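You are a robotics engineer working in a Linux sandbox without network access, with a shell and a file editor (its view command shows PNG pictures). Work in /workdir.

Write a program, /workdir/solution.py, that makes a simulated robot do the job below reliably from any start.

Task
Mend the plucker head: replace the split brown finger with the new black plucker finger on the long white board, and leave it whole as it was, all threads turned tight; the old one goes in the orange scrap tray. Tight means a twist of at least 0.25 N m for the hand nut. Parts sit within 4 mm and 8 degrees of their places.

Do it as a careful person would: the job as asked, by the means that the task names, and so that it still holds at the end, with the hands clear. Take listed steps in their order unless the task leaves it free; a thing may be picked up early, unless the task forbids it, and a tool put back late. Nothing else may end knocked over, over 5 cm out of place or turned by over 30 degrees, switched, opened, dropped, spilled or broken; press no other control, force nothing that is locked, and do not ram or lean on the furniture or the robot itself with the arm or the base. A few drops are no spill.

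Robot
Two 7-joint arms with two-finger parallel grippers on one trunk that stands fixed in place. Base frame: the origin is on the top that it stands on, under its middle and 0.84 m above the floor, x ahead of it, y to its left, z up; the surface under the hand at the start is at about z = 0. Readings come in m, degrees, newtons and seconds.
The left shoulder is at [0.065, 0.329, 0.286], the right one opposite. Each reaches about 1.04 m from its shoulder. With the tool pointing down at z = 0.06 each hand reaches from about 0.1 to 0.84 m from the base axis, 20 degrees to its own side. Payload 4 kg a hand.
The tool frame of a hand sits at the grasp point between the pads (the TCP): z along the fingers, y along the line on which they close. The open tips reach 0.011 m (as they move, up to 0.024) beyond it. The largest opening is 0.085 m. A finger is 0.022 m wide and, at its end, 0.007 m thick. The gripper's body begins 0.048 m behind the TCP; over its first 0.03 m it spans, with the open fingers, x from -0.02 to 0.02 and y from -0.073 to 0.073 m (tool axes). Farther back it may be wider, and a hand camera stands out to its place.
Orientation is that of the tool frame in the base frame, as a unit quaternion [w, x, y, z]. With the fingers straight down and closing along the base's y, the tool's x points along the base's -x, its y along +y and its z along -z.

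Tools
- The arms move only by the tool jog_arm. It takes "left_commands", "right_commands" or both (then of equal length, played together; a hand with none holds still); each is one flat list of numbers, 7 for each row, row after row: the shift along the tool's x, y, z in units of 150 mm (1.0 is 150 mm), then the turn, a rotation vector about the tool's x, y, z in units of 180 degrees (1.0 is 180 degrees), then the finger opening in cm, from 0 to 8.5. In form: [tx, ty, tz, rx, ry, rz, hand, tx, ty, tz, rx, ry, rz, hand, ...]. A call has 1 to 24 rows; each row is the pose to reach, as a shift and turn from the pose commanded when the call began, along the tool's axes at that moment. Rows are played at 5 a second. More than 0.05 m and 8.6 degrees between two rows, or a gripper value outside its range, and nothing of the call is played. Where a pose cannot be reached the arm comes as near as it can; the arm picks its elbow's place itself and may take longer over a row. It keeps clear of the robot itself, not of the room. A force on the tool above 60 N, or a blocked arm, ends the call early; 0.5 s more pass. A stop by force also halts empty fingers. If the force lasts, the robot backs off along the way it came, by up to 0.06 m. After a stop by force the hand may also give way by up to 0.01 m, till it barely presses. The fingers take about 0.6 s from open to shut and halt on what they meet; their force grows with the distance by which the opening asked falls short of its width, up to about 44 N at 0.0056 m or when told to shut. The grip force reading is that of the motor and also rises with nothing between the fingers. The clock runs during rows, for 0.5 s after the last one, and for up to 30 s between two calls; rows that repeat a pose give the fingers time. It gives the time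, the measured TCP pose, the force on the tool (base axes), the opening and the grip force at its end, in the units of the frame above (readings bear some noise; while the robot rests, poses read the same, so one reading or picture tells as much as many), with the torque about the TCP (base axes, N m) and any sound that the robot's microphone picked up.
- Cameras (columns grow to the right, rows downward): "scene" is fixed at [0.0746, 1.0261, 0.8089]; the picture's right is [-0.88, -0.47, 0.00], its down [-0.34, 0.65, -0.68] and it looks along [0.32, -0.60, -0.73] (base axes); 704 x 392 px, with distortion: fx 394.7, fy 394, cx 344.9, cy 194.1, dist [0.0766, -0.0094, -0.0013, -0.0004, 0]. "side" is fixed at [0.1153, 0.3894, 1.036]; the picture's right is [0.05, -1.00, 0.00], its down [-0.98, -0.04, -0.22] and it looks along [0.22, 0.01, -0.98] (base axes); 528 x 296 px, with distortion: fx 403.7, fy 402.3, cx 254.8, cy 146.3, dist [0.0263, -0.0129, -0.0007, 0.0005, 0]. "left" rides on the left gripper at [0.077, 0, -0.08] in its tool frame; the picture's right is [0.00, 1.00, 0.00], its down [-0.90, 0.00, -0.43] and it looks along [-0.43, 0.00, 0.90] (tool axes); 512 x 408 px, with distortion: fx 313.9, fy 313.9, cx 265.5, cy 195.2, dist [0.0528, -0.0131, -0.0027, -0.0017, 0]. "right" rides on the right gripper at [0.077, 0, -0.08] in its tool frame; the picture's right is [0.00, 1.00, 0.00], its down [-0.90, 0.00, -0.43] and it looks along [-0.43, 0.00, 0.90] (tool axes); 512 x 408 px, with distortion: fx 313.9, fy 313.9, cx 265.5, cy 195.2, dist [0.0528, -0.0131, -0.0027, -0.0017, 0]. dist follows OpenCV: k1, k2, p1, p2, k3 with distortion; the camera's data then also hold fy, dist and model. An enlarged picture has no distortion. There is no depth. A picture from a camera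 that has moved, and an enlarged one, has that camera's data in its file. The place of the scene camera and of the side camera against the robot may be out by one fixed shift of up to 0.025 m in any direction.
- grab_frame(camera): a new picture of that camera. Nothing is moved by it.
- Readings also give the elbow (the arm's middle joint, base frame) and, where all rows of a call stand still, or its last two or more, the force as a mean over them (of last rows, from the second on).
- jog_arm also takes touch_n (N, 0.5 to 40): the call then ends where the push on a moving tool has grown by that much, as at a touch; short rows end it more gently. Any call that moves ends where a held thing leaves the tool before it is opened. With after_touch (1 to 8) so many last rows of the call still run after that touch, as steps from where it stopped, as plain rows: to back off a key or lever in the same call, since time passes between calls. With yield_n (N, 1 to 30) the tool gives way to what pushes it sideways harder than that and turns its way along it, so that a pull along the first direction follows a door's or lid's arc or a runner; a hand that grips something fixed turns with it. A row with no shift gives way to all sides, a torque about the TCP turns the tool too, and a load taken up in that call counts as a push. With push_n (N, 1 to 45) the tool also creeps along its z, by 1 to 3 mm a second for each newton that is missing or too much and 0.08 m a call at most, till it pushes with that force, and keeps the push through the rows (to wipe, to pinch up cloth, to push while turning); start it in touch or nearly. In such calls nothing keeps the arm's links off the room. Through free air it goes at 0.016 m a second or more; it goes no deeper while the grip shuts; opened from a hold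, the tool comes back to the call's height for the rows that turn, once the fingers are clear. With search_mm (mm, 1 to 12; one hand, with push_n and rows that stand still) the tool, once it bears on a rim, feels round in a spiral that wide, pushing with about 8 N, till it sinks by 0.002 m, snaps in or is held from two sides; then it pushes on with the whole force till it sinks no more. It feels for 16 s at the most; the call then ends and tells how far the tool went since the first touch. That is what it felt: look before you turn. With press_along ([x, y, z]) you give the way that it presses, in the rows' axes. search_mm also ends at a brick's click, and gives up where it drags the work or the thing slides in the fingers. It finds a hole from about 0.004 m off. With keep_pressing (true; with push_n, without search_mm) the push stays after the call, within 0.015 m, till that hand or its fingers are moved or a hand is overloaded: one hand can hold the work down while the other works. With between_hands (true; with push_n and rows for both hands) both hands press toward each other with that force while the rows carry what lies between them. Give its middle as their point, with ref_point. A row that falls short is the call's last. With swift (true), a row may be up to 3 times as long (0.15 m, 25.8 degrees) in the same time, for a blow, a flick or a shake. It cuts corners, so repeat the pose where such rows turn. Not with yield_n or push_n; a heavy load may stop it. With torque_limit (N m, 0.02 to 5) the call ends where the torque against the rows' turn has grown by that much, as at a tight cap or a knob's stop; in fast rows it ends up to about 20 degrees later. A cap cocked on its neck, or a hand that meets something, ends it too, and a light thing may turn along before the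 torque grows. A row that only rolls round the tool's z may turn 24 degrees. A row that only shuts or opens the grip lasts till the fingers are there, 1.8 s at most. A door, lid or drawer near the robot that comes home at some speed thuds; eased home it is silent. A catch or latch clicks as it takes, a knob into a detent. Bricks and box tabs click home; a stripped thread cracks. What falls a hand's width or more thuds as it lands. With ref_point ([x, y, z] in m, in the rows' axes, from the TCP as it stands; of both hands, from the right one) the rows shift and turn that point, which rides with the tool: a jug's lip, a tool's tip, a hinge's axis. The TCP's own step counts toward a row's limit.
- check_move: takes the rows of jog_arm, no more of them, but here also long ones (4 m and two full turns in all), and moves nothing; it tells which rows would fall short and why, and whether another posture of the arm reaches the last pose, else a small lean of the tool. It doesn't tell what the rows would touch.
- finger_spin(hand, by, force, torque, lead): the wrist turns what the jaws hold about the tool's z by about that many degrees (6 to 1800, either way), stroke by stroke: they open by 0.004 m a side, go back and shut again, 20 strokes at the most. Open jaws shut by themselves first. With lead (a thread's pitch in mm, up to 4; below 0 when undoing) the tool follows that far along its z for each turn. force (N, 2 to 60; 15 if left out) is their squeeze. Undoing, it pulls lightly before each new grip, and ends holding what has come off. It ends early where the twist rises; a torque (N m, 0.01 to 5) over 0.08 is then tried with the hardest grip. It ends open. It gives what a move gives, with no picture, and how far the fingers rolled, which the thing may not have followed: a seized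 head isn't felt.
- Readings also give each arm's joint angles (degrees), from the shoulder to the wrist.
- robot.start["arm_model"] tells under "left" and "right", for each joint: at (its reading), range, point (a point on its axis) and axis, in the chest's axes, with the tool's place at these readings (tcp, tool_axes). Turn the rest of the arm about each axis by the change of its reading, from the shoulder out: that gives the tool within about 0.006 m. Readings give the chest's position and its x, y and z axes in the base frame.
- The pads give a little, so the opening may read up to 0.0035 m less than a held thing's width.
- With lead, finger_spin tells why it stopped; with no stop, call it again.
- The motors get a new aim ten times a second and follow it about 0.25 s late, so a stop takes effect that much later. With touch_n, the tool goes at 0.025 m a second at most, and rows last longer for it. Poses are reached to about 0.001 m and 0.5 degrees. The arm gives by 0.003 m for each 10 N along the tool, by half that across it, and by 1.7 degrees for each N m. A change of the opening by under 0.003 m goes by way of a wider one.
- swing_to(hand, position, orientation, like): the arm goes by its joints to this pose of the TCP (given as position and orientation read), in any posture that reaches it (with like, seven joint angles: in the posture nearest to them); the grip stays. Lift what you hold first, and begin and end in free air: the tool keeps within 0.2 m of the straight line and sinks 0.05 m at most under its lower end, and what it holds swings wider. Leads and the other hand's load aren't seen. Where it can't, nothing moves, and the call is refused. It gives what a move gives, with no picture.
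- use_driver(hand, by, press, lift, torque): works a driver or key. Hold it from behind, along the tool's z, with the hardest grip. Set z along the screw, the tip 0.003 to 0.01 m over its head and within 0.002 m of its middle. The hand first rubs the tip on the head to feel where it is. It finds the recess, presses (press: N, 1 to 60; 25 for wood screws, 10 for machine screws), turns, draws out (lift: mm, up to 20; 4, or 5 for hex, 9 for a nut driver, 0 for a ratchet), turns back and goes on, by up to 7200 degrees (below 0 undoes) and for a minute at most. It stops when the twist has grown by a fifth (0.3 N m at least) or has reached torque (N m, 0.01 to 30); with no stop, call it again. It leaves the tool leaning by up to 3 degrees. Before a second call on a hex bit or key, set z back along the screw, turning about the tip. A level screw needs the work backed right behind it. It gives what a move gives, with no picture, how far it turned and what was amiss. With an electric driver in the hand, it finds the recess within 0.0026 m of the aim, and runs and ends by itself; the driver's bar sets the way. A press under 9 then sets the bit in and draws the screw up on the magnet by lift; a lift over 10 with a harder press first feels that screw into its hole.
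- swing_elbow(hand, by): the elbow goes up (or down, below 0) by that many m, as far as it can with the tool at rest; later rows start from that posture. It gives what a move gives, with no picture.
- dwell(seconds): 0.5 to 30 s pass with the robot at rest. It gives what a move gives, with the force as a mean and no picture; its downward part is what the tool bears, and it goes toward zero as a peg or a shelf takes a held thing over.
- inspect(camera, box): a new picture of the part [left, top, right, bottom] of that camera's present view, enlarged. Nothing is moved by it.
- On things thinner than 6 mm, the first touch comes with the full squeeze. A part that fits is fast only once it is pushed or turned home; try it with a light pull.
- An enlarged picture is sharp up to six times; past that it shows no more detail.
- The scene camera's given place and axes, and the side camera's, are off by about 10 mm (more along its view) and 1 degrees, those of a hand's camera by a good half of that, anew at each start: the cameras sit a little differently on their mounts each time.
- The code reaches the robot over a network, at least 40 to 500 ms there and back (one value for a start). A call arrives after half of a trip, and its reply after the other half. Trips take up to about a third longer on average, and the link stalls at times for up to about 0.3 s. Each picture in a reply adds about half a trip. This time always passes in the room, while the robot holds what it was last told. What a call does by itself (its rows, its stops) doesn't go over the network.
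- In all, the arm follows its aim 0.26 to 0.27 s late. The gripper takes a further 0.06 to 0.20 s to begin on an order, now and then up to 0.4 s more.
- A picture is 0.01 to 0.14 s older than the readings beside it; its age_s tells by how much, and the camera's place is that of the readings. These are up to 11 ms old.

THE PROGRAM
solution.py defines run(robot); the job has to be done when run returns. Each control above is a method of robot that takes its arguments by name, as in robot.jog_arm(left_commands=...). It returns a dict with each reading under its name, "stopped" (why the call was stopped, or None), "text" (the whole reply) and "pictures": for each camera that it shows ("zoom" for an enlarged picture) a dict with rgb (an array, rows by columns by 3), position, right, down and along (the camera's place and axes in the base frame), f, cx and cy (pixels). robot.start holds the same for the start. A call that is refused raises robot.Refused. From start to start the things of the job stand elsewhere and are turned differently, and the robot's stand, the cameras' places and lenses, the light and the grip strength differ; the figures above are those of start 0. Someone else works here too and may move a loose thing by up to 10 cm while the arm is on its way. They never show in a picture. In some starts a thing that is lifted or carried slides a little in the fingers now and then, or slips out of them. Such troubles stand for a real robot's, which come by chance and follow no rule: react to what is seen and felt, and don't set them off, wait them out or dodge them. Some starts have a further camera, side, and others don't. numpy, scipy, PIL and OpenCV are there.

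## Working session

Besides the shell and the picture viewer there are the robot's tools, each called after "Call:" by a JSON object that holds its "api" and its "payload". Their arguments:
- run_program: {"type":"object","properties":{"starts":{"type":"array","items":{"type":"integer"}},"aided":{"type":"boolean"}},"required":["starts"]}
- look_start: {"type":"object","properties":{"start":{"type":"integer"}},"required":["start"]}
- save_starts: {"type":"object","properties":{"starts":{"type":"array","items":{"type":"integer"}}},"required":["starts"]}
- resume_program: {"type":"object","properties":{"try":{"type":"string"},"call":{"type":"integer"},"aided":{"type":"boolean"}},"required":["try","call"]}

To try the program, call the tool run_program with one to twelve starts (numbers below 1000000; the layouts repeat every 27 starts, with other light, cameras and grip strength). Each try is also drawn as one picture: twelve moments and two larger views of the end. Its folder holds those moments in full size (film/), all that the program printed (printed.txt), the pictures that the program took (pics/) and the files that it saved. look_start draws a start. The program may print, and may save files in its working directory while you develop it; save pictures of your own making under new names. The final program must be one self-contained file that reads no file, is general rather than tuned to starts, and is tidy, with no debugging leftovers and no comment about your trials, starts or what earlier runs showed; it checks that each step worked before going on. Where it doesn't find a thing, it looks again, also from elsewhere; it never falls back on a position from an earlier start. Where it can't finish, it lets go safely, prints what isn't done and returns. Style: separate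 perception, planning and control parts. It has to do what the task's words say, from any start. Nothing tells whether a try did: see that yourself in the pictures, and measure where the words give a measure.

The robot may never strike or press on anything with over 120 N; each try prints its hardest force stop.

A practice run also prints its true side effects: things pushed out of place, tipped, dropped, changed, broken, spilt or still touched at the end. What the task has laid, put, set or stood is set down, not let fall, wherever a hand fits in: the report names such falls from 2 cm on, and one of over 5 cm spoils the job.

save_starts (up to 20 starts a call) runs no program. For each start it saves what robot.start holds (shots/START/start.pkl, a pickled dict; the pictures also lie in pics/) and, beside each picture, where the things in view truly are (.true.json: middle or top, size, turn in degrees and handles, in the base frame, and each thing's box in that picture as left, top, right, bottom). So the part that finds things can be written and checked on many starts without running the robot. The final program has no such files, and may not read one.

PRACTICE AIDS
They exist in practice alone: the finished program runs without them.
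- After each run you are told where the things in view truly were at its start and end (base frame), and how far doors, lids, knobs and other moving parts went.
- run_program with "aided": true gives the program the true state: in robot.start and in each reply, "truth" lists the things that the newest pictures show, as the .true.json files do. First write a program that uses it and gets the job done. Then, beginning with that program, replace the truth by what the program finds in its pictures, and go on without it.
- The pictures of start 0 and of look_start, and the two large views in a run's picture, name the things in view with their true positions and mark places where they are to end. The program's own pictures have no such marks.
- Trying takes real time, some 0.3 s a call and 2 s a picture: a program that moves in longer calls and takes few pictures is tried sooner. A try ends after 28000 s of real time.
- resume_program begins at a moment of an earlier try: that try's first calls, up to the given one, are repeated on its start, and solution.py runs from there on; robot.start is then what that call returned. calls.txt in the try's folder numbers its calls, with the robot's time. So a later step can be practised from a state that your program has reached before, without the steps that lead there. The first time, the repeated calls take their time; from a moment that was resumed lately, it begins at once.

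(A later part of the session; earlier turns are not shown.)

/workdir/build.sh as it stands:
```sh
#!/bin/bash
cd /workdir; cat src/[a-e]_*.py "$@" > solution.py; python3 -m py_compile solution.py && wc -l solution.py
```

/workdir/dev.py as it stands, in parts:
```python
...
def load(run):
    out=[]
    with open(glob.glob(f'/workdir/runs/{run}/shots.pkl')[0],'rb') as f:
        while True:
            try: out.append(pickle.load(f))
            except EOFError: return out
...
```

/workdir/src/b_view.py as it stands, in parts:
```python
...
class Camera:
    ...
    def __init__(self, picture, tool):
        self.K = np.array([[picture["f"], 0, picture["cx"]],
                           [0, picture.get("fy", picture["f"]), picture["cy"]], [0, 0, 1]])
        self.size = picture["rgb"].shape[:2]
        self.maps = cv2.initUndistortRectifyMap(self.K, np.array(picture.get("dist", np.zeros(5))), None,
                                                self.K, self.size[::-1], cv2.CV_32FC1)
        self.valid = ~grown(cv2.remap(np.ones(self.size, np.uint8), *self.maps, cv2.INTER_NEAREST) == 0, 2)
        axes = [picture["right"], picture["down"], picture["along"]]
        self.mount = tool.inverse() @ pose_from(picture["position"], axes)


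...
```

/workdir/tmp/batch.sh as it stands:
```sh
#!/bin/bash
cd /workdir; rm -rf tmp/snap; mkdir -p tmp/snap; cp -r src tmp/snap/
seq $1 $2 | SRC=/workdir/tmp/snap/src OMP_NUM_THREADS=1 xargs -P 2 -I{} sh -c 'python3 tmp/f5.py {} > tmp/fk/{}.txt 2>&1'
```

```bash
cd /workdir; ./build.sh; rm -rf old/src_020; cp -r src old/src_020; rm -f tmp/fk/*; nohup tmp/batch.sh 1 40 > /dev/null 2>&1 &
sleep 1
```

```text
1594 solution.py
```

Call:
{"api": "run_program", "payload": {"starts": [103,92,99,81,82,83,84,85,86,87,88,89]}}

```text
start 103: the program ran to its end; ended at 921 s after 313 calls; force stops 0; side effects: none; picture: runs/020_start103/film.png
truly, at the start (base frame, m): black plucker finger middle [0.396, 0.267, 0.064], turned -90.0 degrees; black plucker finger middle [0.433, 0.304, 0.064], turned -90.0 degrees; black plucker finger middle [0.433, 0.356, 0.064], turned -90.0 degrees; black plucker finger middle [0.396, 0.393, 0.064], turned -90.0 degrees; black plucker finger middle [0.344, 0.393, 0.064], turned -90.0 degrees; black plucker finger middle [0.218, 0.397, 0.049], turned -52.0 degrees; black plucker finger middle [0.307, 0.304, 0.064], turned -90.0 degrees; black plucker finger middle [0.344, 0.267, 0.064], turned -90.0 degrees; finger plate middle [0.37, 0.33, 0.069], turned -90.0 degrees; hand nut middle [0.37, 0.33, 0.1], turned -90.0 degrees; split brown finger middle [0.307, 0.356, 0.064], turned -90.0 degrees; plucker scrap top [0.34, 0.77, 0.018], turned -90.0 degrees; food box middle [0.58, 0.0, 0.52], turned -90.0 degrees; long white board middle [0.33, 0.47, 0.014], turned -90.0 degrees; spray bottle trigger middle [0.613, 0.07, 0.225], turned to -0.0 degrees (shut 0.0, open 20.0); lid middle [0.58, 0.0, 0.549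], turned -90.0 degrees
truly, at the end (base frame, m): black plucker finger middle [0.396, 0.267, 0.063], turned -90.0 degrees; black plucker finger middle [0.433, 0.304, 0.063], turned -90.0 degrees; black plucker finger middle [0.433, 0.356, 0.063], turned -90.0 degrees; black plucker finger middle [0.396, 0.393, 0.063], turned -90.0 degrees; black plucker finger middle [0.344, 0.393, 0.063], turned -90.0 degrees; black plucker finger middle [0.308, 0.357, 0.063], turned -18.0 degrees; black plucker finger middle [0.307, 0.304, 0.063], turned -90.0 degrees; black plucker finger middle [0.344, 0.267, 0.063], turned -90.0 degrees; finger plate middle [0.371, 0.331, 0.069], turned -90.0 degrees; hand nut middle [0.37, 0.33, 0.1], turned 45.0 degrees; split brown finger middle [0.383, 0.707, 0.053], turned 41.0 degrees; plucker scrap top [0.34, 0.77, 0.018], turned -90.0 degrees; plucker hub middle [0.37, 0.33, 0.061], turned -90.0 degrees; long white board middle [0.33, 0.47, 0.014], turned -90.0 degrees; plucker head leaflet middle [0.606, 0.398, 0.133], turned -91.0 degrees; steel pan middle [0.32, -0.27, 0.05], turned -90.0 degrees
truly, parts that move: spray bottle trigger turns from 0 (shut) to 20 (open) degrees: -0 at the start, -0 to -0 on the way, -0 at the end
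Putting the hand nut aside.
Putting the finger plate aside.
Putting the split finger in its place.
Putting the new finger in its place.
Setback: the new finger slipped out of the jaws.
Putting the new finger in its place.
Putting the finger plate in its place.
Putting the hand nut in its place.
The plucker head is mended.

start 92: the program ran to its end; ended at 1682 s after 641 calls; force stops 0; side effects: none; picture: runs/020_start92/film.png
truly, at the start (base frame, m): black plucker finger middle [0.396, 0.267, 0.064], turned -90.0 degrees; black plucker finger middle [0.433, 0.304, 0.064], turned -90.0 degrees; black plucker finger middle [0.433, 0.356, 0.064], turned -90.0 degrees; black plucker finger middle [0.396, 0.393, 0.064], turned -90.0 degrees; black plucker finger middle [0.344, 0.393, 0.064], turned -90.0 degrees; black plucker finger middle [0.537, 0.167, 0.01], turned -99.0 degrees; black plucker finger middle [0.307, 0.304, 0.064], turned -90.0 degrees; black plucker finger middle [0.344, 0.267, 0.064], turned -90.0 degrees; finger plate middle [0.37, 0.33, 0.069], turned -90.0 degrees; hand nut middle [0.37, 0.33, 0.1], turned -90.0 degrees; split brown finger middle [0.307, 0.356, 0.064], turned -90.0 degrees; plucker scrap top [0.34, 0.77, 0.018], turned -90.0 degrees; food box middle [0.58, 0.0, 0.52], turned -90.0 degrees; spray bottle trigger middle [0.613, 0.07, 0.225], turned to -0.0 degrees (shut 0.0, open 20.0); lid middle [0.58, 0.0, 0.549], turned -90.0 degrees; spice jar middle [0.58, 0.37, 0.54], turned -90.0 degrees
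truly, at the end (base frame, m): black plucker finger middle [0.396, 0.267, 0.064], turned -90.0 degrees; black plucker finger middle [0.433, 0.304, 0.064], turned -90.0 degrees; black plucker finger middle [0.433, 0.356, 0.064], turned -90.0 degrees; black plucker finger middle [0.396, 0.393, 0.064], turned -90.0 degrees; black plucker finger middle [0.344, 0.393, 0.064], turned -90.0 degrees; black plucker finger middle [0.496, 0.458, 0.011], turned 166.0 degrees; black plucker finger middle [0.307, 0.304, 0.064], turned -90.0 degrees; black plucker finger middle [0.344, 0.267, 0.064], turned -90.0 degrees; finger plate middle [0.37, 0.33, 0.069], turned -90.0 degrees; hand nut middle [0.37, 0.33, 0.1], turned -90.0 degrees; split brown finger middle [0.307, 0.356, 0.064], turned -90.0 degrees; plucker scrap top [0.34, 0.77, 0.018], turned -90.0 degrees; plucker hub middle [0.37, 0.33, 0.061], turned -90.0 degrees; long white board middle [0.33, 0.47, 0.014], turned -90.0 degrees; plucker head leaflet middle [0.603, 0.434, 0.133], turned -90.0 degrees; steel pan middle [0.32, -0.27, 0.05], turned -90.0 degrees
truly, parts that move: spray bottle trigger turns from 0 (shut) to 20 (open) degrees: -0 at the start, -0 to -0 on the way, -0 at the end
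Putting the new finger aside.
Setback: the new finger is not to be found.
Setback: the new finger is not to be found.
Setback: the new finger is not to be found.
Setback: the new finger is not to be found.
Setback: the new finger is not to be found.
Setback: the arm fell short.
Not done: the split finger is not in the tray; the new finger is not fitted.

start 99: the program ran to its end; ended at 1240 s after 464 calls; force stops 0; side effects: none; picture: runs/020_start99/film.png
truly, at the start (base frame, m): black plucker finger middle [0.396, 0.267, 0.064], turned -90.0 degrees; black plucker finger middle [0.433, 0.304, 0.064], turned -90.0 degrees; black plucker finger middle [0.433, 0.356, 0.064], turned -90.0 degrees; black plucker finger middle [0.396, 0.393, 0.064], turned -90.0 degrees; black plucker finger middle [0.344, 0.393, 0.064], turned -90.0 degrees; black plucker finger middle [0.538, 0.183, 0.011], turned -159.0 degrees; black plucker finger middle [0.307, 0.304, 0.064], turned -90.0 degrees; black plucker finger middle [0.344, 0.267, 0.064], turned -90.0 degrees; finger plate middle [0.37, 0.33, 0.069], turned -90.0 degrees; hand nut middle [0.37, 0.33, 0.1], turned -90.0 degrees; split brown finger middle [0.307, 0.356, 0.064], turned -90.0 degrees; plucker scrap top [0.34, 0.77, 0.018], turned -90.0 degrees; food box middle [0.58, 0.0, 0.52], turned -90.0 degrees; spray bottle trigger middle [0.613, 0.07, 0.225], turned to -0.0 degrees (shut 0.0, open 20.0); spice jar middle [0.58, 0.37, 0.54], turned -90.0 degrees; lid middle [0.58, 0.0, 0.549], turned -90.0 degrees
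truly, at the end (base frame, m): black plucker finger middle [0.395, 0.267, 0.063], turned -90.0 degrees; black plucker finger middle [0.432, 0.304, 0.063], turned -90.0 degrees; black plucker finger middle [0.433, 0.356, 0.063], turned -90.0 degrees; black plucker finger middle [0.396, 0.393, 0.063], turned -90.0 degrees; black plucker finger middle [0.344, 0.393, 0.063], turned -90.0 degrees; black plucker finger middle [0.307, 0.356, 0.063], turned -143.0 degrees; black plucker finger middle [0.307, 0.304, 0.063], turned -90.0 degrees; black plucker finger middle [0.343, 0.267, 0.063], turned -90.0 degrees; finger plate middle [0.37, 0.331, 0.069], turned -90.0 degrees; hand nut middle [0.37, 0.33, 0.1], turned 50.0 degrees; split brown finger middle [0.328, 0.762, 0.029], turned -61.0 degrees; plucker scrap top [0.343, 0.771, 0.018], turned -90.0 degrees; plucker hub middle [0.37, 0.33, 0.061], turned -90.0 degrees; long white board middle [0.33, 0.47, 0.014], turned -90.0 degrees; plucker head leaflet middle [0.608, 0.424, 0.133], turned -89.0 degrees; steel pan middle [0.32, -0.27, 0.05], turned -90.0 degrees
truly, parts that move: spray bottle trigger turns from 0 (shut) to 20 (open) degrees: -0 at the start, -0 to -0 on the way, -0 at the end
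Putting the new finger aside.
Setback: the hand met something on its way down to the new finger.
Putting the new finger aside.
Putting the new finger aside.
Putting the hand nut aside.
Putting the finger plate aside.
Putting the split finger in its place.
Putting the new finger in its place.
Putting the finger plate in its place.
Putting the hand nut in its place.
The plucker head is mended.

start 81: the program ran to its end; ended at 974 s after 334 calls; force stops 0; side effects: none; picture: runs/020_start81/film.png
truly, at the start (base frame, m): black plucker finger middle [0.396, 0.267, 0.064], turned -90.0 degrees; black plucker finger middle [0.433, 0.304, 0.064], turned -90.0 degrees; black plucker finger middle [0.433, 0.356, 0.064], turned -90.0 degrees; black plucker finger middle [0.396, 0.393, 0.064], turned -90.0 degrees; black plucker finger middle [0.344, 0.393, 0.064], turned -90.0 degrees; black plucker finger middle [0.299, 0.186, 0.049], turned -97.0 degrees; black plucker finger middle [0.307, 0.304, 0.064], turned -90.0 degrees; black plucker finger middle [0.344, 0.267, 0.064], turned -90.0 degrees; finger plate middle [0.37, 0.33, 0.069], turned -90.0 degrees; hand nut middle [0.37, 0.33, 0.1], turned -90.0 degrees; split brown finger middle [0.307, 0.356, 0.064], turned -90.0 degrees; plucker scrap top [0.34, 0.77, 0.018], turned -90.0 degrees; spray bottle trigger middle [0.613, 0.07, 0.225], turned to -0.0 degrees (shut 0.0, open 20.0); spice jar middle [0.58, 0.37, 0.54], turned -90.0 degrees; food box middle [0.58, 0.0, 0.52], turned -90.0 degrees; measuring jug middle [0.51, -0.07, 0.073], turned -90.0 degrees
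truly, at the end (base frame, m): black plucker finger middle [0.396, 0.267, 0.063], turned -90.0 degrees; black plucker finger middle [0.433, 0.304, 0.063], turned -90.0 degrees; black plucker finger middle [0.433, 0.356, 0.063], turned -90.0 degrees; black plucker finger middle [0.396, 0.393, 0.063], turned -90.0 degrees; black plucker finger middle [0.345, 0.393, 0.063], turned -89.0 degrees; black plucker finger middle [0.308, 0.357, 0.063], turned -70.0 degrees; black plucker finger middle [0.307, 0.304, 0.063], turned -90.0 degrees; black plucker finger middle [0.344, 0.267, 0.063], turned -90.0 degrees; finger plate middle [0.371, 0.331, 0.069], turned -91.0 degrees; hand nut middle [0.37, 0.33, 0.1], turned 72.0 degrees; split brown finger middle [0.326, 0.764, 0.029], turned -60.0 degrees; plucker scrap top [0.34, 0.77, 0.018], turned -90.0 degrees; plucker hub middle [0.37, 0.33, 0.061], turned -90.0 degrees; long white board middle [0.33, 0.47, 0.014], turned -90.0 degrees; steel pan middle [0.32, -0.27, 0.05], turned -90.0 degrees; tomato middle [0.27, -0.27, 0.029], turned 80.0 degrees
truly, parts that move: spray bottle trigger turns from 0 (shut) to 20 (open) degrees: -0 at the start, -0 to -0 on the way, -0 at the end
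Putting the hand nut aside.
Putting the finger plate aside.
Setback: the finger plate slipped out of the jaws.
Putting the finger plate aside.
Putting the split finger in its place.
Putting the new finger in its place.
Putting the finger plate in its place.
Putting the hand nut in its place.
The plucker head is mended.

start 82: the program ran to its end; ended at 858 s after 280 calls; force stops 0; side effects: none; picture: runs/020_start82/film.png
truly, at the start (base frame, m): black plucker finger middle [0.396, 0.267, 0.064], turned -90.0 degrees; black plucker finger middle [0.433, 0.304, 0.064], turned -90.0 degrees; black plucker finger middle [0.433, 0.356, 0.064], turned -90.0 degrees; black plucker finger middle [0.396, 0.393, 0.064], turned -90.0 degrees; black plucker finger middle [0.344, 0.393, 0.064], turned -90.0 degrees; black plucker finger middle [0.477, 0.182, 0.049], turned 72.0 degrees; black plucker finger middle [0.307, 0.304, 0.064], turned -90.0 degrees; black plucker finger middle [0.344, 0.267, 0.064], turned -90.0 degrees; finger plate middle [0.37, 0.33, 0.069], turned -90.0 degrees; hand nut middle [0.37, 0.33, 0.1], turned -90.0 degrees; split brown finger middle [0.307, 0.356, 0.064], turned -90.0 degrees; plucker scrap top [0.34, 0.77, 0.018], turned -90.0 degrees; spray bottle trigger middle [0.613, 0.07, 0.225], turned to -0.0 degrees (shut 0.0, open 20.0); measuring jug middle [0.51, -0.07, 0.073], turned -90.0 degrees; lid middle [0.66, -0.1, 0.228], turned -90.0 degrees; plucker hub middle [0.37, 0.33, 0.061], turned -90.0 degrees
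truly, at the end (base frame, m): black plucker finger middle [0.396, 0.267, 0.063], turned -90.0 degrees; black plucker finger middle [0.433, 0.304, 0.063], turned -91.0 degrees; black plucker finger middle [0.433, 0.356, 0.063], turned -90.0 degrees; black plucker finger middle [0.396, 0.393, 0.063], turned -91.0 degrees; black plucker finger middle [0.344, 0.393, 0.063], turned -90.0 degrees; black plucker finger middle [0.307, 0.356, 0.063], turned 164.0 degrees; black plucker finger middle [0.307, 0.304, 0.063], turned -90.0 degrees; black plucker finger middle [0.344, 0.267, 0.064], turned -90.0 degrees; finger plate middle [0.369, 0.329, 0.069], turned -90.0 degrees; hand nut middle [0.37, 0.33, 0.1], turned 13.0 degrees; split brown finger middle [0.332, 0.761, 0.029], turned -59.0 degrees; plucker scrap top [0.341, 0.771, 0.018], turned -90.0 degrees; plucker hub middle [0.37, 0.33, 0.061], turned -90.0 degrees; long white board middle [0.33, 0.47, 0.014], turned -90.0 degrees; steel pan middle [0.32, -0.27, 0.05], turned -90.0 degrees; plucker head leaflet middle [0.607, 0.433, 0.133], turned -91.0 degrees
truly, parts that move: spray bottle trigger turns from 0 (shut) to 20 (open) degrees: -0 at the start, -0 to -0 on the way, -0 at the end
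Putting the hand nut aside.
Putting the finger plate aside.
Putting the split finger in its place.
Putting the new finger in its place.
Putting the finger plate in its place.
Putting the hand nut in its place.
The plucker head is mended.

start 83: the program ran to its end; ended at 820 s after 287 calls; force stops 0; side effects: none; picture: runs/020_start83/film.png
truly, at the start (base frame, m): black plucker finger middle [0.396, 0.267, 0.064], turned -90.0 degrees; black plucker finger middle [0.433, 0.304, 0.064], turned -90.0 degrees; black plucker finger middle [0.433, 0.356, 0.064], turned -90.0 degrees; black plucker finger middle [0.396, 0.393, 0.064], turned -90.0 degrees; black plucker finger middle [0.344, 0.393, 0.064], turned -90.0 degrees; black plucker finger middle [0.299, 0.181, 0.049], turned 40.0 degrees; black plucker finger middle [0.307, 0.304, 0.064], turned -90.0 degrees; black plucker finger middle [0.344, 0.267, 0.064], turned -90.0 degrees; finger plate middle [0.37, 0.33, 0.069], turned -90.0 degrees; hand nut middle [0.37, 0.33, 0.1], turned -90.0 degrees; split brown finger middle [0.307, 0.356, 0.064], turned -90.0 degrees; plucker scrap top [0.34, 0.77, 0.018], turned -90.0 degrees; spray bottle trigger middle [0.613, 0.07, 0.225], turned to -0.0 degrees (shut 0.0, open 20.0); measuring jug middle [0.51, -0.07, 0.073], turned -90.0 degrees; tomato middle [0.36, -0.19, 0.03], turned 40.0 degrees; tomato middle [0.27, -0.18, 0.029], turned 0.0 degrees
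truly, at the end (base frame, m): black plucker finger middle [0.396, 0.267, 0.063], turned -90.0 degrees; black plucker finger middle [0.433, 0.304, 0.064], turned -90.0 degrees; black plucker finger middle [0.433, 0.356, 0.063], turned -90.0 degrees; black plucker finger middle [0.396, 0.393, 0.063], turned -90.0 degrees; black plucker finger middle [0.344, 0.393, 0.063], turned -90.0 degrees; black plucker finger middle [0.308, 0.356, 0.063], turned 79.0 degrees; black plucker finger middle [0.307, 0.304, 0.063], turned -90.0 degrees; black plucker finger middle [0.344, 0.267, 0.063], turned -90.0 degrees; finger plate middle [0.37, 0.329, 0.069], turned -90.0 degrees; hand nut middle [0.37, 0.33, 0.1], turned 36.0 degrees; split brown finger middle [0.33, 0.761, 0.029], turned -61.0 degrees; plucker scrap top [0.341, 0.771, 0.018], turned -90.0 degrees; plucker hub middle [0.37, 0.33, 0.061], turned -90.0 degrees; long white board middle [0.33, 0.47, 0.014], turned -90.0 degrees; steel pan middle [0.32, -0.27, 0.05], turned -90.0 degrees; plucker head leaflet middle [0.597, 0.415, 0.133], turned -91.0 degrees
truly, parts that move: spray bottle trigger turns from 0 (shut) to 20 (open) degrees: -0 at the start, -0 to -0 on the way, -0 at the end
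Putting the hand nut aside.
Putting the finger plate aside.
Putting the split finger in its place.
Putting the new finger in its place.
Putting the finger plate in its place.
Putting the hand nut in its place.
The plucker head is mended.

start 84: the program ran to its end; ended at 1072 s after 366 calls; force stops 0; side effects: none; picture: runs/020_start84/film.png
truly, at the start (base frame, m): black plucker finger middle [0.396, 0.267, 0.064], turned -90.0 degrees; black plucker finger middle [0.433, 0.304, 0.064], turned -90.0 degrees; black plucker finger middle [0.433, 0.356, 0.064], turned -90.0 degrees; black plucker finger middle [0.396, 0.393, 0.064], turned -90.0 degrees; black plucker finger middle [0.344, 0.393, 0.064], turned -90.0 degrees; black plucker finger middle [0.414, 0.153, 0.049], turned 100.0 degrees; black plucker finger middle [0.307, 0.304, 0.064], turned -90.0 degrees; black plucker finger middle [0.344, 0.267, 0.064], turned -90.0 degrees; finger plate middle [0.37, 0.33, 0.069], turned -90.0 degrees; hand nut middle [0.37, 0.33, 0.1], turned -90.0 degrees; split brown finger middle [0.307, 0.356, 0.064], turned -90.0 degrees; plucker scrap top [0.34, 0.77, 0.018], turned -90.0 degrees; measuring jug middle [0.51, -0.07, 0.073], turned -90.0 degrees; spice jar middle [0.58, 0.37, 0.54], turned -90.0 degrees; lid middle [0.66, -0.1, 0.228], turned -90.0 degrees; lid middle [0.58, 0.0, 0.549], turned -90.0 degrees
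truly, at the end (base frame, m): black plucker finger middle [0.396, 0.267, 0.063], turned -90.0 degrees; black plucker finger middle [0.433, 0.304, 0.063], turned -90.0 degrees; black plucker finger middle [0.433, 0.356, 0.063], turned -90.0 degrees; black plucker finger middle [0.396, 0.393, 0.063], turned -90.0 degrees; black plucker finger middle [0.344, 0.393, 0.063], turned -90.0 degrees; black plucker finger middle [0.308, 0.356, 0.063], turned -99.0 degrees; black plucker finger middle [0.307, 0.304, 0.063], turned -90.0 degrees; black plucker finger middle [0.344, 0.267, 0.063], turned -90.0 degrees; finger plate middle [0.371, 0.331, 0.069], turned -90.0 degrees; hand nut middle [0.37, 0.33, 0.1], turned 19.0 degrees; split brown finger middle [0.33, 0.761, 0.029], turned -60.0 degrees; plucker scrap top [0.34, 0.77, 0.018], turned -90.0 degrees; plucker hub middle [0.37, 0.33, 0.061], turned -90.0 degrees; long white board middle [0.33, 0.47, 0.014], turned -90.0 degrees; steel pan middle [0.32, -0.27, 0.05], turned -90.0 degrees; plucker head leaflet middle [0.601, 0.424, 0.133], turned -90.0 degrees
Putting the hand nut aside.
Putting the finger plate aside.
Putting the split finger in its place.
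Putting the new finger in its place.
Putting the finger plate in its place.
Putting the hand nut in its place.
Setback: the jaws did not close on the hand nut as they should.
Putting the hand nut in its place.
Putting the hand nut in its place.
The plucker head is mended.

start 85: the program ran to its end; ended at 921 s after 317 calls; force stops 0; side effects: none; picture: runs/020_start85/film.png
truly, at the start (base frame, m): black plucker finger middle [0.396, 0.267, 0.064], turned -90.0 degrees; black plucker finger middle [0.433, 0.304, 0.064], turned -90.0 degrees; black plucker finger middle [0.433, 0.356, 0.064], turned -90.0 degrees; black plucker finger middle [0.396, 0.393, 0.064], turned -90.0 degrees; black plucker finger middle [0.344, 0.393, 0.064], turned -90.0 degrees; black plucker finger middle [0.463, 0.184, 0.049], turned -96.0 degrees; black plucker finger middle [0.307, 0.304, 0.064], turned -90.0 degrees; black plucker finger middle [0.344, 0.267, 0.064], turned -90.0 degrees; finger plate middle [0.37, 0.33, 0.069], turned -90.0 degrees; hand nut middle [0.37, 0.33, 0.1], turned -90.0 degrees; split brown finger middle [0.307, 0.356, 0.064], turned -90.0 degrees; plucker scrap top [0.34, 0.77, 0.018], turned -90.0 degrees; spray bottle trigger middle [0.613, 0.07, 0.225], turned to -0.0 degrees (shut 0.0, open 20.0); measuring jug middle [0.51, -0.07, 0.073], turned -90.0 degrees; food box middle [0.58, 0.0, 0.52], turned -90.0 degrees; lid middle [0.58, 0.0, 0.549], turned -90.0 degrees
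truly, at the end (base frame, m): black plucker finger middle [0.396, 0.268, 0.063], turned -90.0 degrees; black plucker finger middle [0.433, 0.304, 0.063], turned -90.0 degrees; black plucker finger middle [0.433, 0.356, 0.063], turned -90.0 degrees; black plucker finger middle [0.396, 0.393, 0.063], turned -90.0 degrees; black plucker finger middle [0.344, 0.393, 0.063], turned -90.0 degrees; black plucker finger middle [0.307, 0.356, 0.063], turned 143.0 degrees; black plucker finger middle [0.307, 0.305, 0.063], turned -90.0 degrees; black plucker finger middle [0.344, 0.268, 0.063], turned -90.0 degrees; finger plate middle [0.37, 0.33, 0.069], turned -90.0 degrees; hand nut middle [0.37, 0.33, 0.1], turned 42.0 degrees; split brown finger middle [0.332, 0.757, 0.028], turned -60.0 degrees; plucker scrap top [0.341, 0.77, 0.018], turned -90.0 degrees; plucker hub middle [0.37, 0.33, 0.061], turned -90.0 degrees; long white board middle [0.33, 0.47, 0.014], turned -90.0 degrees; steel pan middle [0.32, -0.27, 0.05], turned -90.0 degrees; tomato middle [0.27, -0.27, 0.029], turned 80.0 degrees
truly, parts that move: spray bottle trigger turns from 0 (shut) to 20 (open) degrees: -0 at the start, -0 to -0 on the way, -0 at the end
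Putting the hand nut aside.
Putting the finger plate aside.
Putting the split finger in its place.
Putting the new finger in its place.
Putting the finger plate in its place.
Setback: the finger plate is not where it was.
Putting the finger plate in its place.
Putting the hand nut in its place.
The plucker head is mended.

start 86: the program ran to its end; ended at 875 s after 313 calls; force stops 0; side effects: none; picture: runs/020_start86/film.png
truly, at the start (base frame, m): black plucker finger middle [0.396, 0.267, 0.064], turned -90.0 degrees; black plucker finger middle [0.433, 0.304, 0.064], turned -90.0 degrees; black plucker finger middle [0.433, 0.356, 0.064], turned -90.0 degrees; black plucker finger middle [0.396, 0.393, 0.064], turned -90.0 degrees; black plucker finger middle [0.344, 0.393, 0.064], turned -90.0 degrees; black plucker finger middle [0.429, 0.091, 0.049], turned -129.0 degrees; black plucker finger middle [0.307, 0.304, 0.064], turned -90.0 degrees; black plucker finger middle [0.344, 0.267, 0.064], turned -90.0 degrees; finger plate middle [0.37, 0.33, 0.069], turned -90.0 degrees; hand nut middle [0.37, 0.33, 0.1], turned -90.0 degrees; split brown finger middle [0.307, 0.356, 0.064], turned -90.0 degrees; plucker scrap top [0.34, 0.77, 0.018], turned -90.0 degrees; measuring jug middle [0.51, -0.07, 0.073], turned -90.0 degrees; food box middle [0.58, 0.0, 0.52], turned -90.0 degrees; spice jar middle [0.58, 0.37, 0.54], turned -90.0 degrees; lid middle [0.58, 0.0, 0.549], turned -90.0 degrees
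truly, at the end (base frame, m): black plucker finger middle [0.396, 0.267, 0.063], turned -90.0 degrees; black plucker finger middle [0.433, 0.304, 0.063], turned -90.0 degrees; black plucker finger middle [0.433, 0.356, 0.063], turned -90.0 degrees; black plucker finger middle [0.396, 0.393, 0.063], turned -90.0 degrees; black plucker finger middle [0.344, 0.393, 0.063], turned -90.0 degrees; black plucker finger middle [0.308, 0.356, 0.063], turned 48.0 degrees; black plucker finger middle [0.307, 0.304, 0.063], turned -90.0 degrees; black plucker finger middle [0.344, 0.267, 0.063], turned -90.0 degrees; finger plate middle [0.371, 0.33, 0.069], turned -90.0 degrees; hand nut middle [0.37, 0.33, 0.1], turned 50.0 degrees; split brown finger middle [0.329, 0.76, 0.029], turned -61.0 degrees; plucker scrap top [0.34, 0.77, 0.018], turned -90.0 degrees; plucker hub middle [0.37, 0.33, 0.061], turned -90.0 degrees; long white board middle [0.33, 0.47, 0.014], turned -90.0 degrees; steel pan middle [0.32, -0.27, 0.05], turned -90.0 degrees; plucker head leaflet middle [0.6, 0.417, 0.133], turned -90.0 degrees
Putting the hand nut aside.
Putting the finger plate aside.
Putting the split finger in its place.
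Putting the new finger in its place.
Putting the finger plate in its place.
Setback: the finger plate is not where it was.
Putting the finger plate in its place.
Putting the hand nut in its place.
The plucker head is mended.

start 87: the program ran to its end; ended at 897 s after 329 calls; force stops 0; side effects: none; picture: runs/020_start87/film.png
truly, at the start (base frame, m): black plucker finger middle [0.396, 0.267, 0.064], turned -90.0 degrees; black plucker finger middle [0.433, 0.304, 0.064], turned -90.0 degrees; black plucker finger middle [0.433, 0.356, 0.064], turned -90.0 degrees; black plucker finger middle [0.396, 0.393, 0.064], turned -90.0 degrees; black plucker finger middle [0.344, 0.393, 0.064], turned -90.0 degrees; black plucker finger middle [0.299, 0.185, 0.049], turned 93.0 degrees; black plucker finger middle [0.307, 0.304, 0.064], turned -90.0 degrees; black plucker finger middle [0.344, 0.267, 0.064], turned -90.0 degrees; finger plate middle [0.37, 0.33, 0.069], turned -90.0 degrees; hand nut middle [0.37, 0.33, 0.1], turned -90.0 degrees; split brown finger middle [0.307, 0.356, 0.064], turned -90.0 degrees; plucker scrap top [0.34, 0.77, 0.018], turned -90.0 degrees; spray bottle trigger middle [0.613, 0.07, 0.225], turned to -0.0 degrees (shut 0.0, open 20.0); measuring jug middle [0.51, -0.07, 0.073], turned -90.0 degrees; lid middle [0.66, -0.1, 0.228], turned -90.0 degrees; tomato middle [0.36, -0.19, 0.03], turned 40.0 degrees
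truly, at the end (base frame, m): black plucker finger middle [0.396, 0.267, 0.063], turned -90.0 degrees; black plucker finger middle [0.433, 0.304, 0.063], turned -90.0 degrees; black plucker finger middle [0.433, 0.356, 0.063], turned -90.0 degrees; black plucker finger middle [0.396, 0.393, 0.063], turned -90.0 degrees; black plucker finger middle [0.344, 0.393, 0.063], turned -90.0 degrees; black plucker finger middle [0.308, 0.356, 0.063], turned 131.0 degrees; black plucker finger middle [0.307, 0.304, 0.063], turned -90.0 degrees; black plucker finger middle [0.344, 0.267, 0.063], turned -90.0 degrees; finger plate middle [0.37, 0.329, 0.069], turned -91.0 degrees; hand nut middle [0.37, 0.33, 0.1], turned 83.0 degrees; split brown finger middle [0.329, 0.762, 0.029], turned -61.0 degrees; plucker scrap top [0.341, 0.77, 0.018], turned -90.0 degrees; plucker hub middle [0.37, 0.33, 0.061], turned -90.0 degrees; long white board middle [0.33, 0.47, 0.014], turned -90.0 degrees; plucker head leaflet middle [0.601, 0.384, 0.133], turned -90.0 degrees; steel pan middle [0.32, -0.27, 0.05], turned -90.0 degrees
truly, parts that move: spray bottle trigger turns from 0 (shut) to 20 (open) degrees: -0 at the start, -0 to -0 on the way, -0 at the end
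Putting the hand nut aside.
Setback: the hand nut slipped out of the jaws.
Putting the finger plate aside.
Putting the split finger in its place.
Putting the new finger in its place.
Putting the finger plate in its place.
Putting the hand nut in its place.
Setback: the hand nut is not where it was.
Putting the hand nut in its place.
The plucker head is mended.

start 88: the program ran to its end; ended at 831 s after 295 calls; force stops 0; side effects: none; picture: runs/020_start88/film.png
truly, at the start (base frame, m): black plucker finger middle [0.396, 0.267, 0.064], turned -90.0 degrees; black plucker finger middle [0.433, 0.304, 0.064], turned -90.0 degrees; black plucker finger middle [0.433, 0.356, 0.064], turned -90.0 degrees; black plucker finger middle [0.396, 0.393, 0.064], turned -90.0 degrees; black plucker finger middle [0.344, 0.393, 0.064], turned -90.0 degrees; black plucker finger middle [0.229, 0.341, 0.049], turned -92.0 degrees; black plucker finger middle [0.307, 0.304, 0.064], turned -90.0 degrees; black plucker finger middle [0.344, 0.267, 0.064], turned -90.0 degrees; finger plate middle [0.37, 0.33, 0.069], turned -90.0 degrees; hand nut middle [0.37, 0.33, 0.1], turned -90.0 degrees; split brown finger middle [0.307, 0.356, 0.064], turned -90.0 degrees; plucker scrap top [0.34, 0.77, 0.018], turned -90.0 degrees; spray bottle trigger middle [0.613, 0.07, 0.225], turned to -0.0 degrees (shut 0.0, open 20.0); spice jar middle [0.58, 0.37, 0.54], turned -90.0 degrees; measuring jug middle [0.51, -0.07, 0.073], turned -90.0 degrees; spice jar middle [0.58, 0.27, 0.54], turned -90.0 degrees
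truly, at the end (base frame, m): black plucker finger middle [0.396, 0.267, 0.063], turned -90.0 degrees; black plucker finger middle [0.433, 0.304, 0.063], turned -90.0 degrees; black plucker finger middle [0.433, 0.356, 0.063], turned -90.0 degrees; black plucker finger middle [0.396, 0.393, 0.063], turned -90.0 degrees; black plucker finger middle [0.344, 0.393, 0.063], turned -90.0 degrees; black plucker finger middle [0.307, 0.357, 0.063], turned -41.0 degrees; black plucker finger middle [0.307, 0.304, 0.063], turned -90.0 degrees; black plucker finger middle [0.344, 0.267, 0.063], turned -90.0 degrees; finger plate middle [0.369, 0.329, 0.069], turned -90.0 degrees; hand nut middle [0.37, 0.33, 0.1], turned 52.0 degrees; split brown finger middle [0.329, 0.759, 0.029], turned -61.0 degrees; plucker scrap top [0.342, 0.772, 0.018], turned -90.0 degrees; plucker hub middle [0.37, 0.33, 0.061], turned -90.0 degrees; long white board middle [0.33, 0.47, 0.014], turned -90.0 degrees; steel pan middle [0.32, -0.27, 0.05], turned -90.0 degrees; tomato middle [0.27, -0.27, 0.029], turned 80.0 degrees
truly, parts that move: spray bottle trigger turns from 0 (shut) to 20 (open) degrees: -0 at the start, -0 to -0 on the way, -0 at the end
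Putting the hand nut aside.
Putting the finger plate aside.
Putting the split finger in its place.
Putting the new finger in its place.
Putting the finger plate in its place.
Putting the hand nut in its place.
The plucker head is mended.

start 89: the program ran to its end; ended at 907 s after 279 calls; force stops 0; side effects: none; picture: runs/020_start89/film.png
truly, at the start (base frame, m): black plucker finger middle [0.396, 0.267, 0.064], turned -90.0 degrees; black plucker finger middle [0.433, 0.304, 0.064], turned -90.0 degrees; black plucker finger middle [0.433, 0.356, 0.064], turned -90.0 degrees; black plucker finger middle [0.396, 0.393, 0.064], turned -90.0 degrees; black plucker finger middle [0.344, 0.393, 0.064], turned -90.0 degrees; black plucker finger middle [0.42, 0.096, 0.049], turned -18.0 degrees; black plucker finger middle [0.307, 0.304, 0.064], turned -90.0 degrees; black plucker finger middle [0.344, 0.267, 0.064], turned -90.0 degrees; finger plate middle [0.37, 0.33, 0.069], turned -90.0 degrees; hand nut middle [0.37, 0.33, 0.1], turned -90.0 degrees; split brown finger middle [0.307, 0.356, 0.064], turned -90.0 degrees; plucker scrap top [0.34, 0.77, 0.018], turned -90.0 degrees; measuring jug middle [0.51, -0.07, 0.073], turned -90.0 degrees; orange scrap tray middle [0.34, 0.77, 0.032], turned -90.0 degrees; tomato middle [0.36, -0.19, 0.03], turned 40.0 degrees; spray bottle middle [0.65, 0.07, 0.135], turned 0.0 degrees
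truly, at the end (base frame, m): black plucker finger middle [0.396, 0.267, 0.063], turned -90.0 degrees; black plucker finger middle [0.433, 0.304, 0.063], turned -90.0 degrees; black plucker finger middle [0.433, 0.356, 0.063], turned -90.0 degrees; black plucker finger middle [0.396, 0.393, 0.063], turned -90.0 degrees; black plucker finger middle [0.344, 0.393, 0.063], turned -90.0 degrees; black plucker finger middle [0.308, 0.357, 0.063], turned 139.0 degrees; black plucker finger middle [0.307, 0.304, 0.063], turned -90.0 degrees; black plucker finger middle [0.344, 0.267, 0.063], turned -90.0 degrees; finger plate middle [0.371, 0.33, 0.069], turned -90.0 degrees; hand nut middle [0.37, 0.33, 0.1], turned 66.0 degrees; split brown finger middle [0.33, 0.765, 0.029], turned -61.0 degrees; plucker scrap top [0.342, 0.771, 0.018], turned -90.0 degrees; plucker hub middle [0.37, 0.33, 0.061], turned -90.0 degrees; long white board middle [0.33, 0.47, 0.014], turned -90.0 degrees; steel pan middle [0.32, -0.27, 0.05], turned -90.0 degrees; plucker head leaflet middle [0.596, 0.426, 0.133], turned -91.0 degrees
Putting the hand nut aside.
Putting the finger plate aside.
Putting the split finger in its place.
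Putting the new finger in its place.
Putting the finger plate in its place.
Putting the hand nut in its place.
The plucker head is mended.
```

View /workdir/runs/020_start92/film.png

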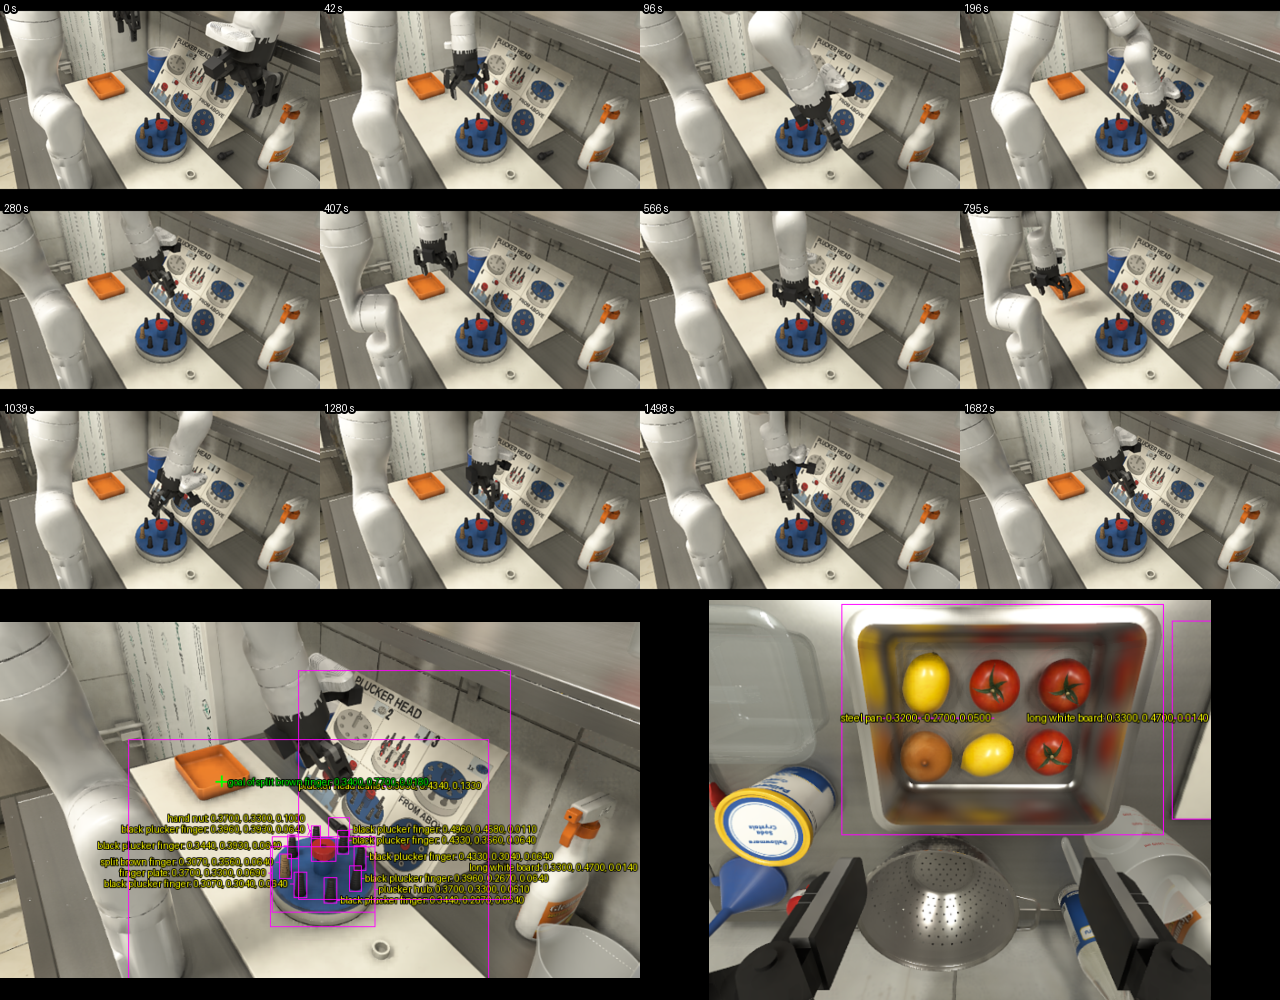

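```bash
cd /workdir; ls runs/020_start92 runs/020_start92/pics | head -40; cut -c1-230 runs/020_start92/calls.txt | sed -n 1,110p
```

```text
runs/020_start92:
calls.txt
film
film.png
pics
printed.txt
solution.py

runs/020_start92/pics:
000_left.json
000_left.png
000_right.json
000_right.png
000_scene.json
000_scene.png
000_side.json
000_side.png
006_left.json
006_left.png
009_left.json
009_left.png
011_left.json
011_left.png
014_left.json
014_left.png
017_left.json
017_left.png
019_left.json
019_left.png
022_left.json
022_left.png
024_left.json
024_left.png
027_left.json
027_left.png
030_left.json
030_left.png
032_left.json
032_left.png
035_left.json
1 3.0 s jog_arm
2 4.5 s jog_arm
3 12.9 s swing_to
4 15.1 s jog_arm
5 15.5 s grab_frame
6 17.9 s jog_arm
7 18.4 s grab_frame
8 20.9 s jog_arm
9 21.3 s grab_frame
10 24.1 s jog_arm
11 24.6 s grab_frame
12 29.2 s jog_arm
13 29.8 s grab_frame
14 32.4 s jog_arm
15 32.9 s grab_frame
16 35.6 s jog_arm
17 36.1 s grab_frame
18 38.8 s jog_arm
19 39.4 s grab_frame
20 42.1 s jog_arm
21 42.7 s grab_frame
22 57.7 s jog_arm
23 58.3 s grab_frame
24 60.1 s jog_arm
25 60.6 s grab_frame
26 69.0 s jog_arm
27 69.5 s grab_frame
28 71.4 s jog_arm
29 71.9 s grab_frame
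30 79.9 s jog_arm
31 81.8 s jog_arm
32 82.3 s grab_frame
33 84.4 s jog_arm
34 85.7 s jog_arm
35 86.2 s grab_frame
36 89.2 s jog_arm
37 90.9 s jog_arm
38 93.4 s swing_to
39 95.7 s jog_arm
40 96.2 s grab_frame
41 98.6 s jog_arm
42 99.1 s grab_frame
43 101.7 s jog_arm
44 102.2 s grab_frame
45 105.1 s jog_arm
46 105.6 s grab_frame
47 119.1 s jog_arm
48 119.6 s grab_frame
49 121.5 s jog_arm
50 121.9 s grab_frame
51 128.4 s jog_arm
52 130.6 s jog_arm
53 131.1 s grab_frame
54 133.1 s jog_arm
55 134.2 s jog_arm
56 134.7 s grab_frame
57 140.0 s jog_arm
58 141.7 s jog_arm
59 146.0 s swing_to
60 149.7 s jog_arm
61 150.3 s grab_frame
62 153.0 s jog_arm
63 153.6 s grab_frame
64 156.3 s jog_arm
65 156.8 s grab_frame
66 159.5 s jog_arm
67 160.0 s grab_frame
68 162.7 s jog_arm
69 163.2 s grab_frame
70 174.3 s jog_arm
71 176.1 s jog_arm
72 176.6 s grab_frame
73 179.0 s jog_arm
74 179.5 s grab_frame
75 195.9 s jog_arm
76 201.8 s jog_arm
77 202.3 s grab_frame
78 205.8 s jog_arm
79 207.2 s jog_arm
80 208.5 s jog_arm
81 209.9 s jog_arm
82 210.4 s grab_frame
83 212.6 s jog_arm
84 214.2 s jog_arm
85 220.0 s jog_arm
86 221.8 s jog_arm
87 223.4 s jog_arm
88 227.2 s jog_arm
89 229.1 s jog_arm
90 229.6 s grab_frame
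91 231.6 s jog_arm
92 233.1 s jog_arm
93 237.3 s jog_arm
94 240.9 s jog_arm
95 243.1 s jog_arm
96 244.2 s jog_arm
97 245.4 s jog_arm
98 246.6 s jog_arm
99 250.8 s jog_arm
100 252.4 s jog_arm
101 254.2 s jog_arm
102 255.8 s jog_arm
103 265.2 s swing_to
104 268.9 s jog_arm
105 271.3 s jog_arm
106 272.7 s jog_arm
107 274.3 s jog_arm
108 278.1 s swing_to
109 279.9 s jog_arm
110 282.1 s jog_arm
```

```bash
cd /workdir; cat > tmp/sh.py <<'EOF'
# sh.py run first last [cols] : contact sheet of left pictures of a clean run
import sys,glob,cv2,numpy as np,json,os
run,a,b=sys.argv[1],int(sys.argv[2]),int(sys.argv[3]); c=int(sys.argv[4]) if len(sys.argv)>4 else 4
fs=[f for f in sorted(glob.glob(f'/workdir/runs/{run}/pics/*_left.png')) if a<=int(os.path.basename(f)[:3])<=b]
ims=[]
for f in fs:
    im=cv2.imread(f); d=json.load(open(f[:-3]+'json')); cv2.putText(im,os.path.basename(f)[:3],(5,25),0,.9,(0,0,255),2); ims.append(im); print(os.path.basename(f),np.round(d['position'],3),np.round(d['along'],2))
while len(ims)%c: ims.append(ims[0]*0)
cv2.imwrite('/workdir/tmp/a.png',np.vstack([np.hstack(ims[i:i+c]) for i in range(0,len(ims),c)]))
EOF
python3 tmp/sh.py 020_start92 76 130 4; sed -n 110,135p runs/020_start92/calls.txt; tail -12 runs/020_start92/calls.txt; grep -c "'ok': True" tmp/fk/*.txt | grep -c ':1'; ls tmp/fk | wc -l
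```

```text
078_left.png [0.379 0.206 0.269] [-0.09  0.6  -0.8 ]
080_left.png [0.39  0.321 0.304] [-0.13  0.13 -0.98]
082_left.png [0.451 0.336 0.29 ] [-0.43  0.01 -0.9 ]
085_left.png [0.383 0.35  0.304] [-0.14 -0.12 -0.98]
087_left.png [0.363 0.456 0.269] [-0.11 -0.59 -0.8 ]
091_left.png [0.483 0.143 0.207] [ 0.11 -0.04 -0.99]
093_left.png [0.517 0.227 0.211] [-0.09  0.03 -0.99]
097_left.png [0.424 0.168 0.097] [ 0.84 -0.01 -0.54]
103_left.png [0.424 0.168 0.112] [ 0.84 -0.01 -0.54]
113_left.png [0.337 0.453 0.126] [-0.42  0.73 -0.54]
110 282.1 s jog_arm
111 282.6 s grab_frame
112 285.2 s jog_arm
113 285.8 s grab_frame
114 288.3 s jog_arm
115 288.8 s grab_frame
116 291.8 s jog_arm
117 292.3 s grab_frame
118 298.2 s swing_to
119 300.1 s jog_arm
120 300.6 s grab_frame
121 302.8 s jog_arm
122 303.4 s grab_frame
123 307.1 s jog_arm
124 307.6 s grab_frame
125 309.6 s jog_arm
126 310.0 s grab_frame
127 320.7 s jog_arm
128 322.3 s jog_arm
129 325.4 s swing_to
130 329.0 s jog_arm
131 329.4 s grab_frame
132 332.4 s jog_arm
133 332.8 s grab_frame
134 335.5 s jog_arm
135 336.0 s grab_frame
628 1644.1 s jog_arm
629 1644.6 s grab_frame
630 1647.3 s jog_arm
631 1647.8 s grab_frame
632 1650.7 s jog_arm
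633 1651.2 s grab_frame
634 1672.1 s jog_arm
635 1672.6 s grab_frame
636 1674.5 s jog_arm
637 1675.9 s jog_arm
638 1677.0 s jog_arm
639 1682.0 s swing_to
23
40
```

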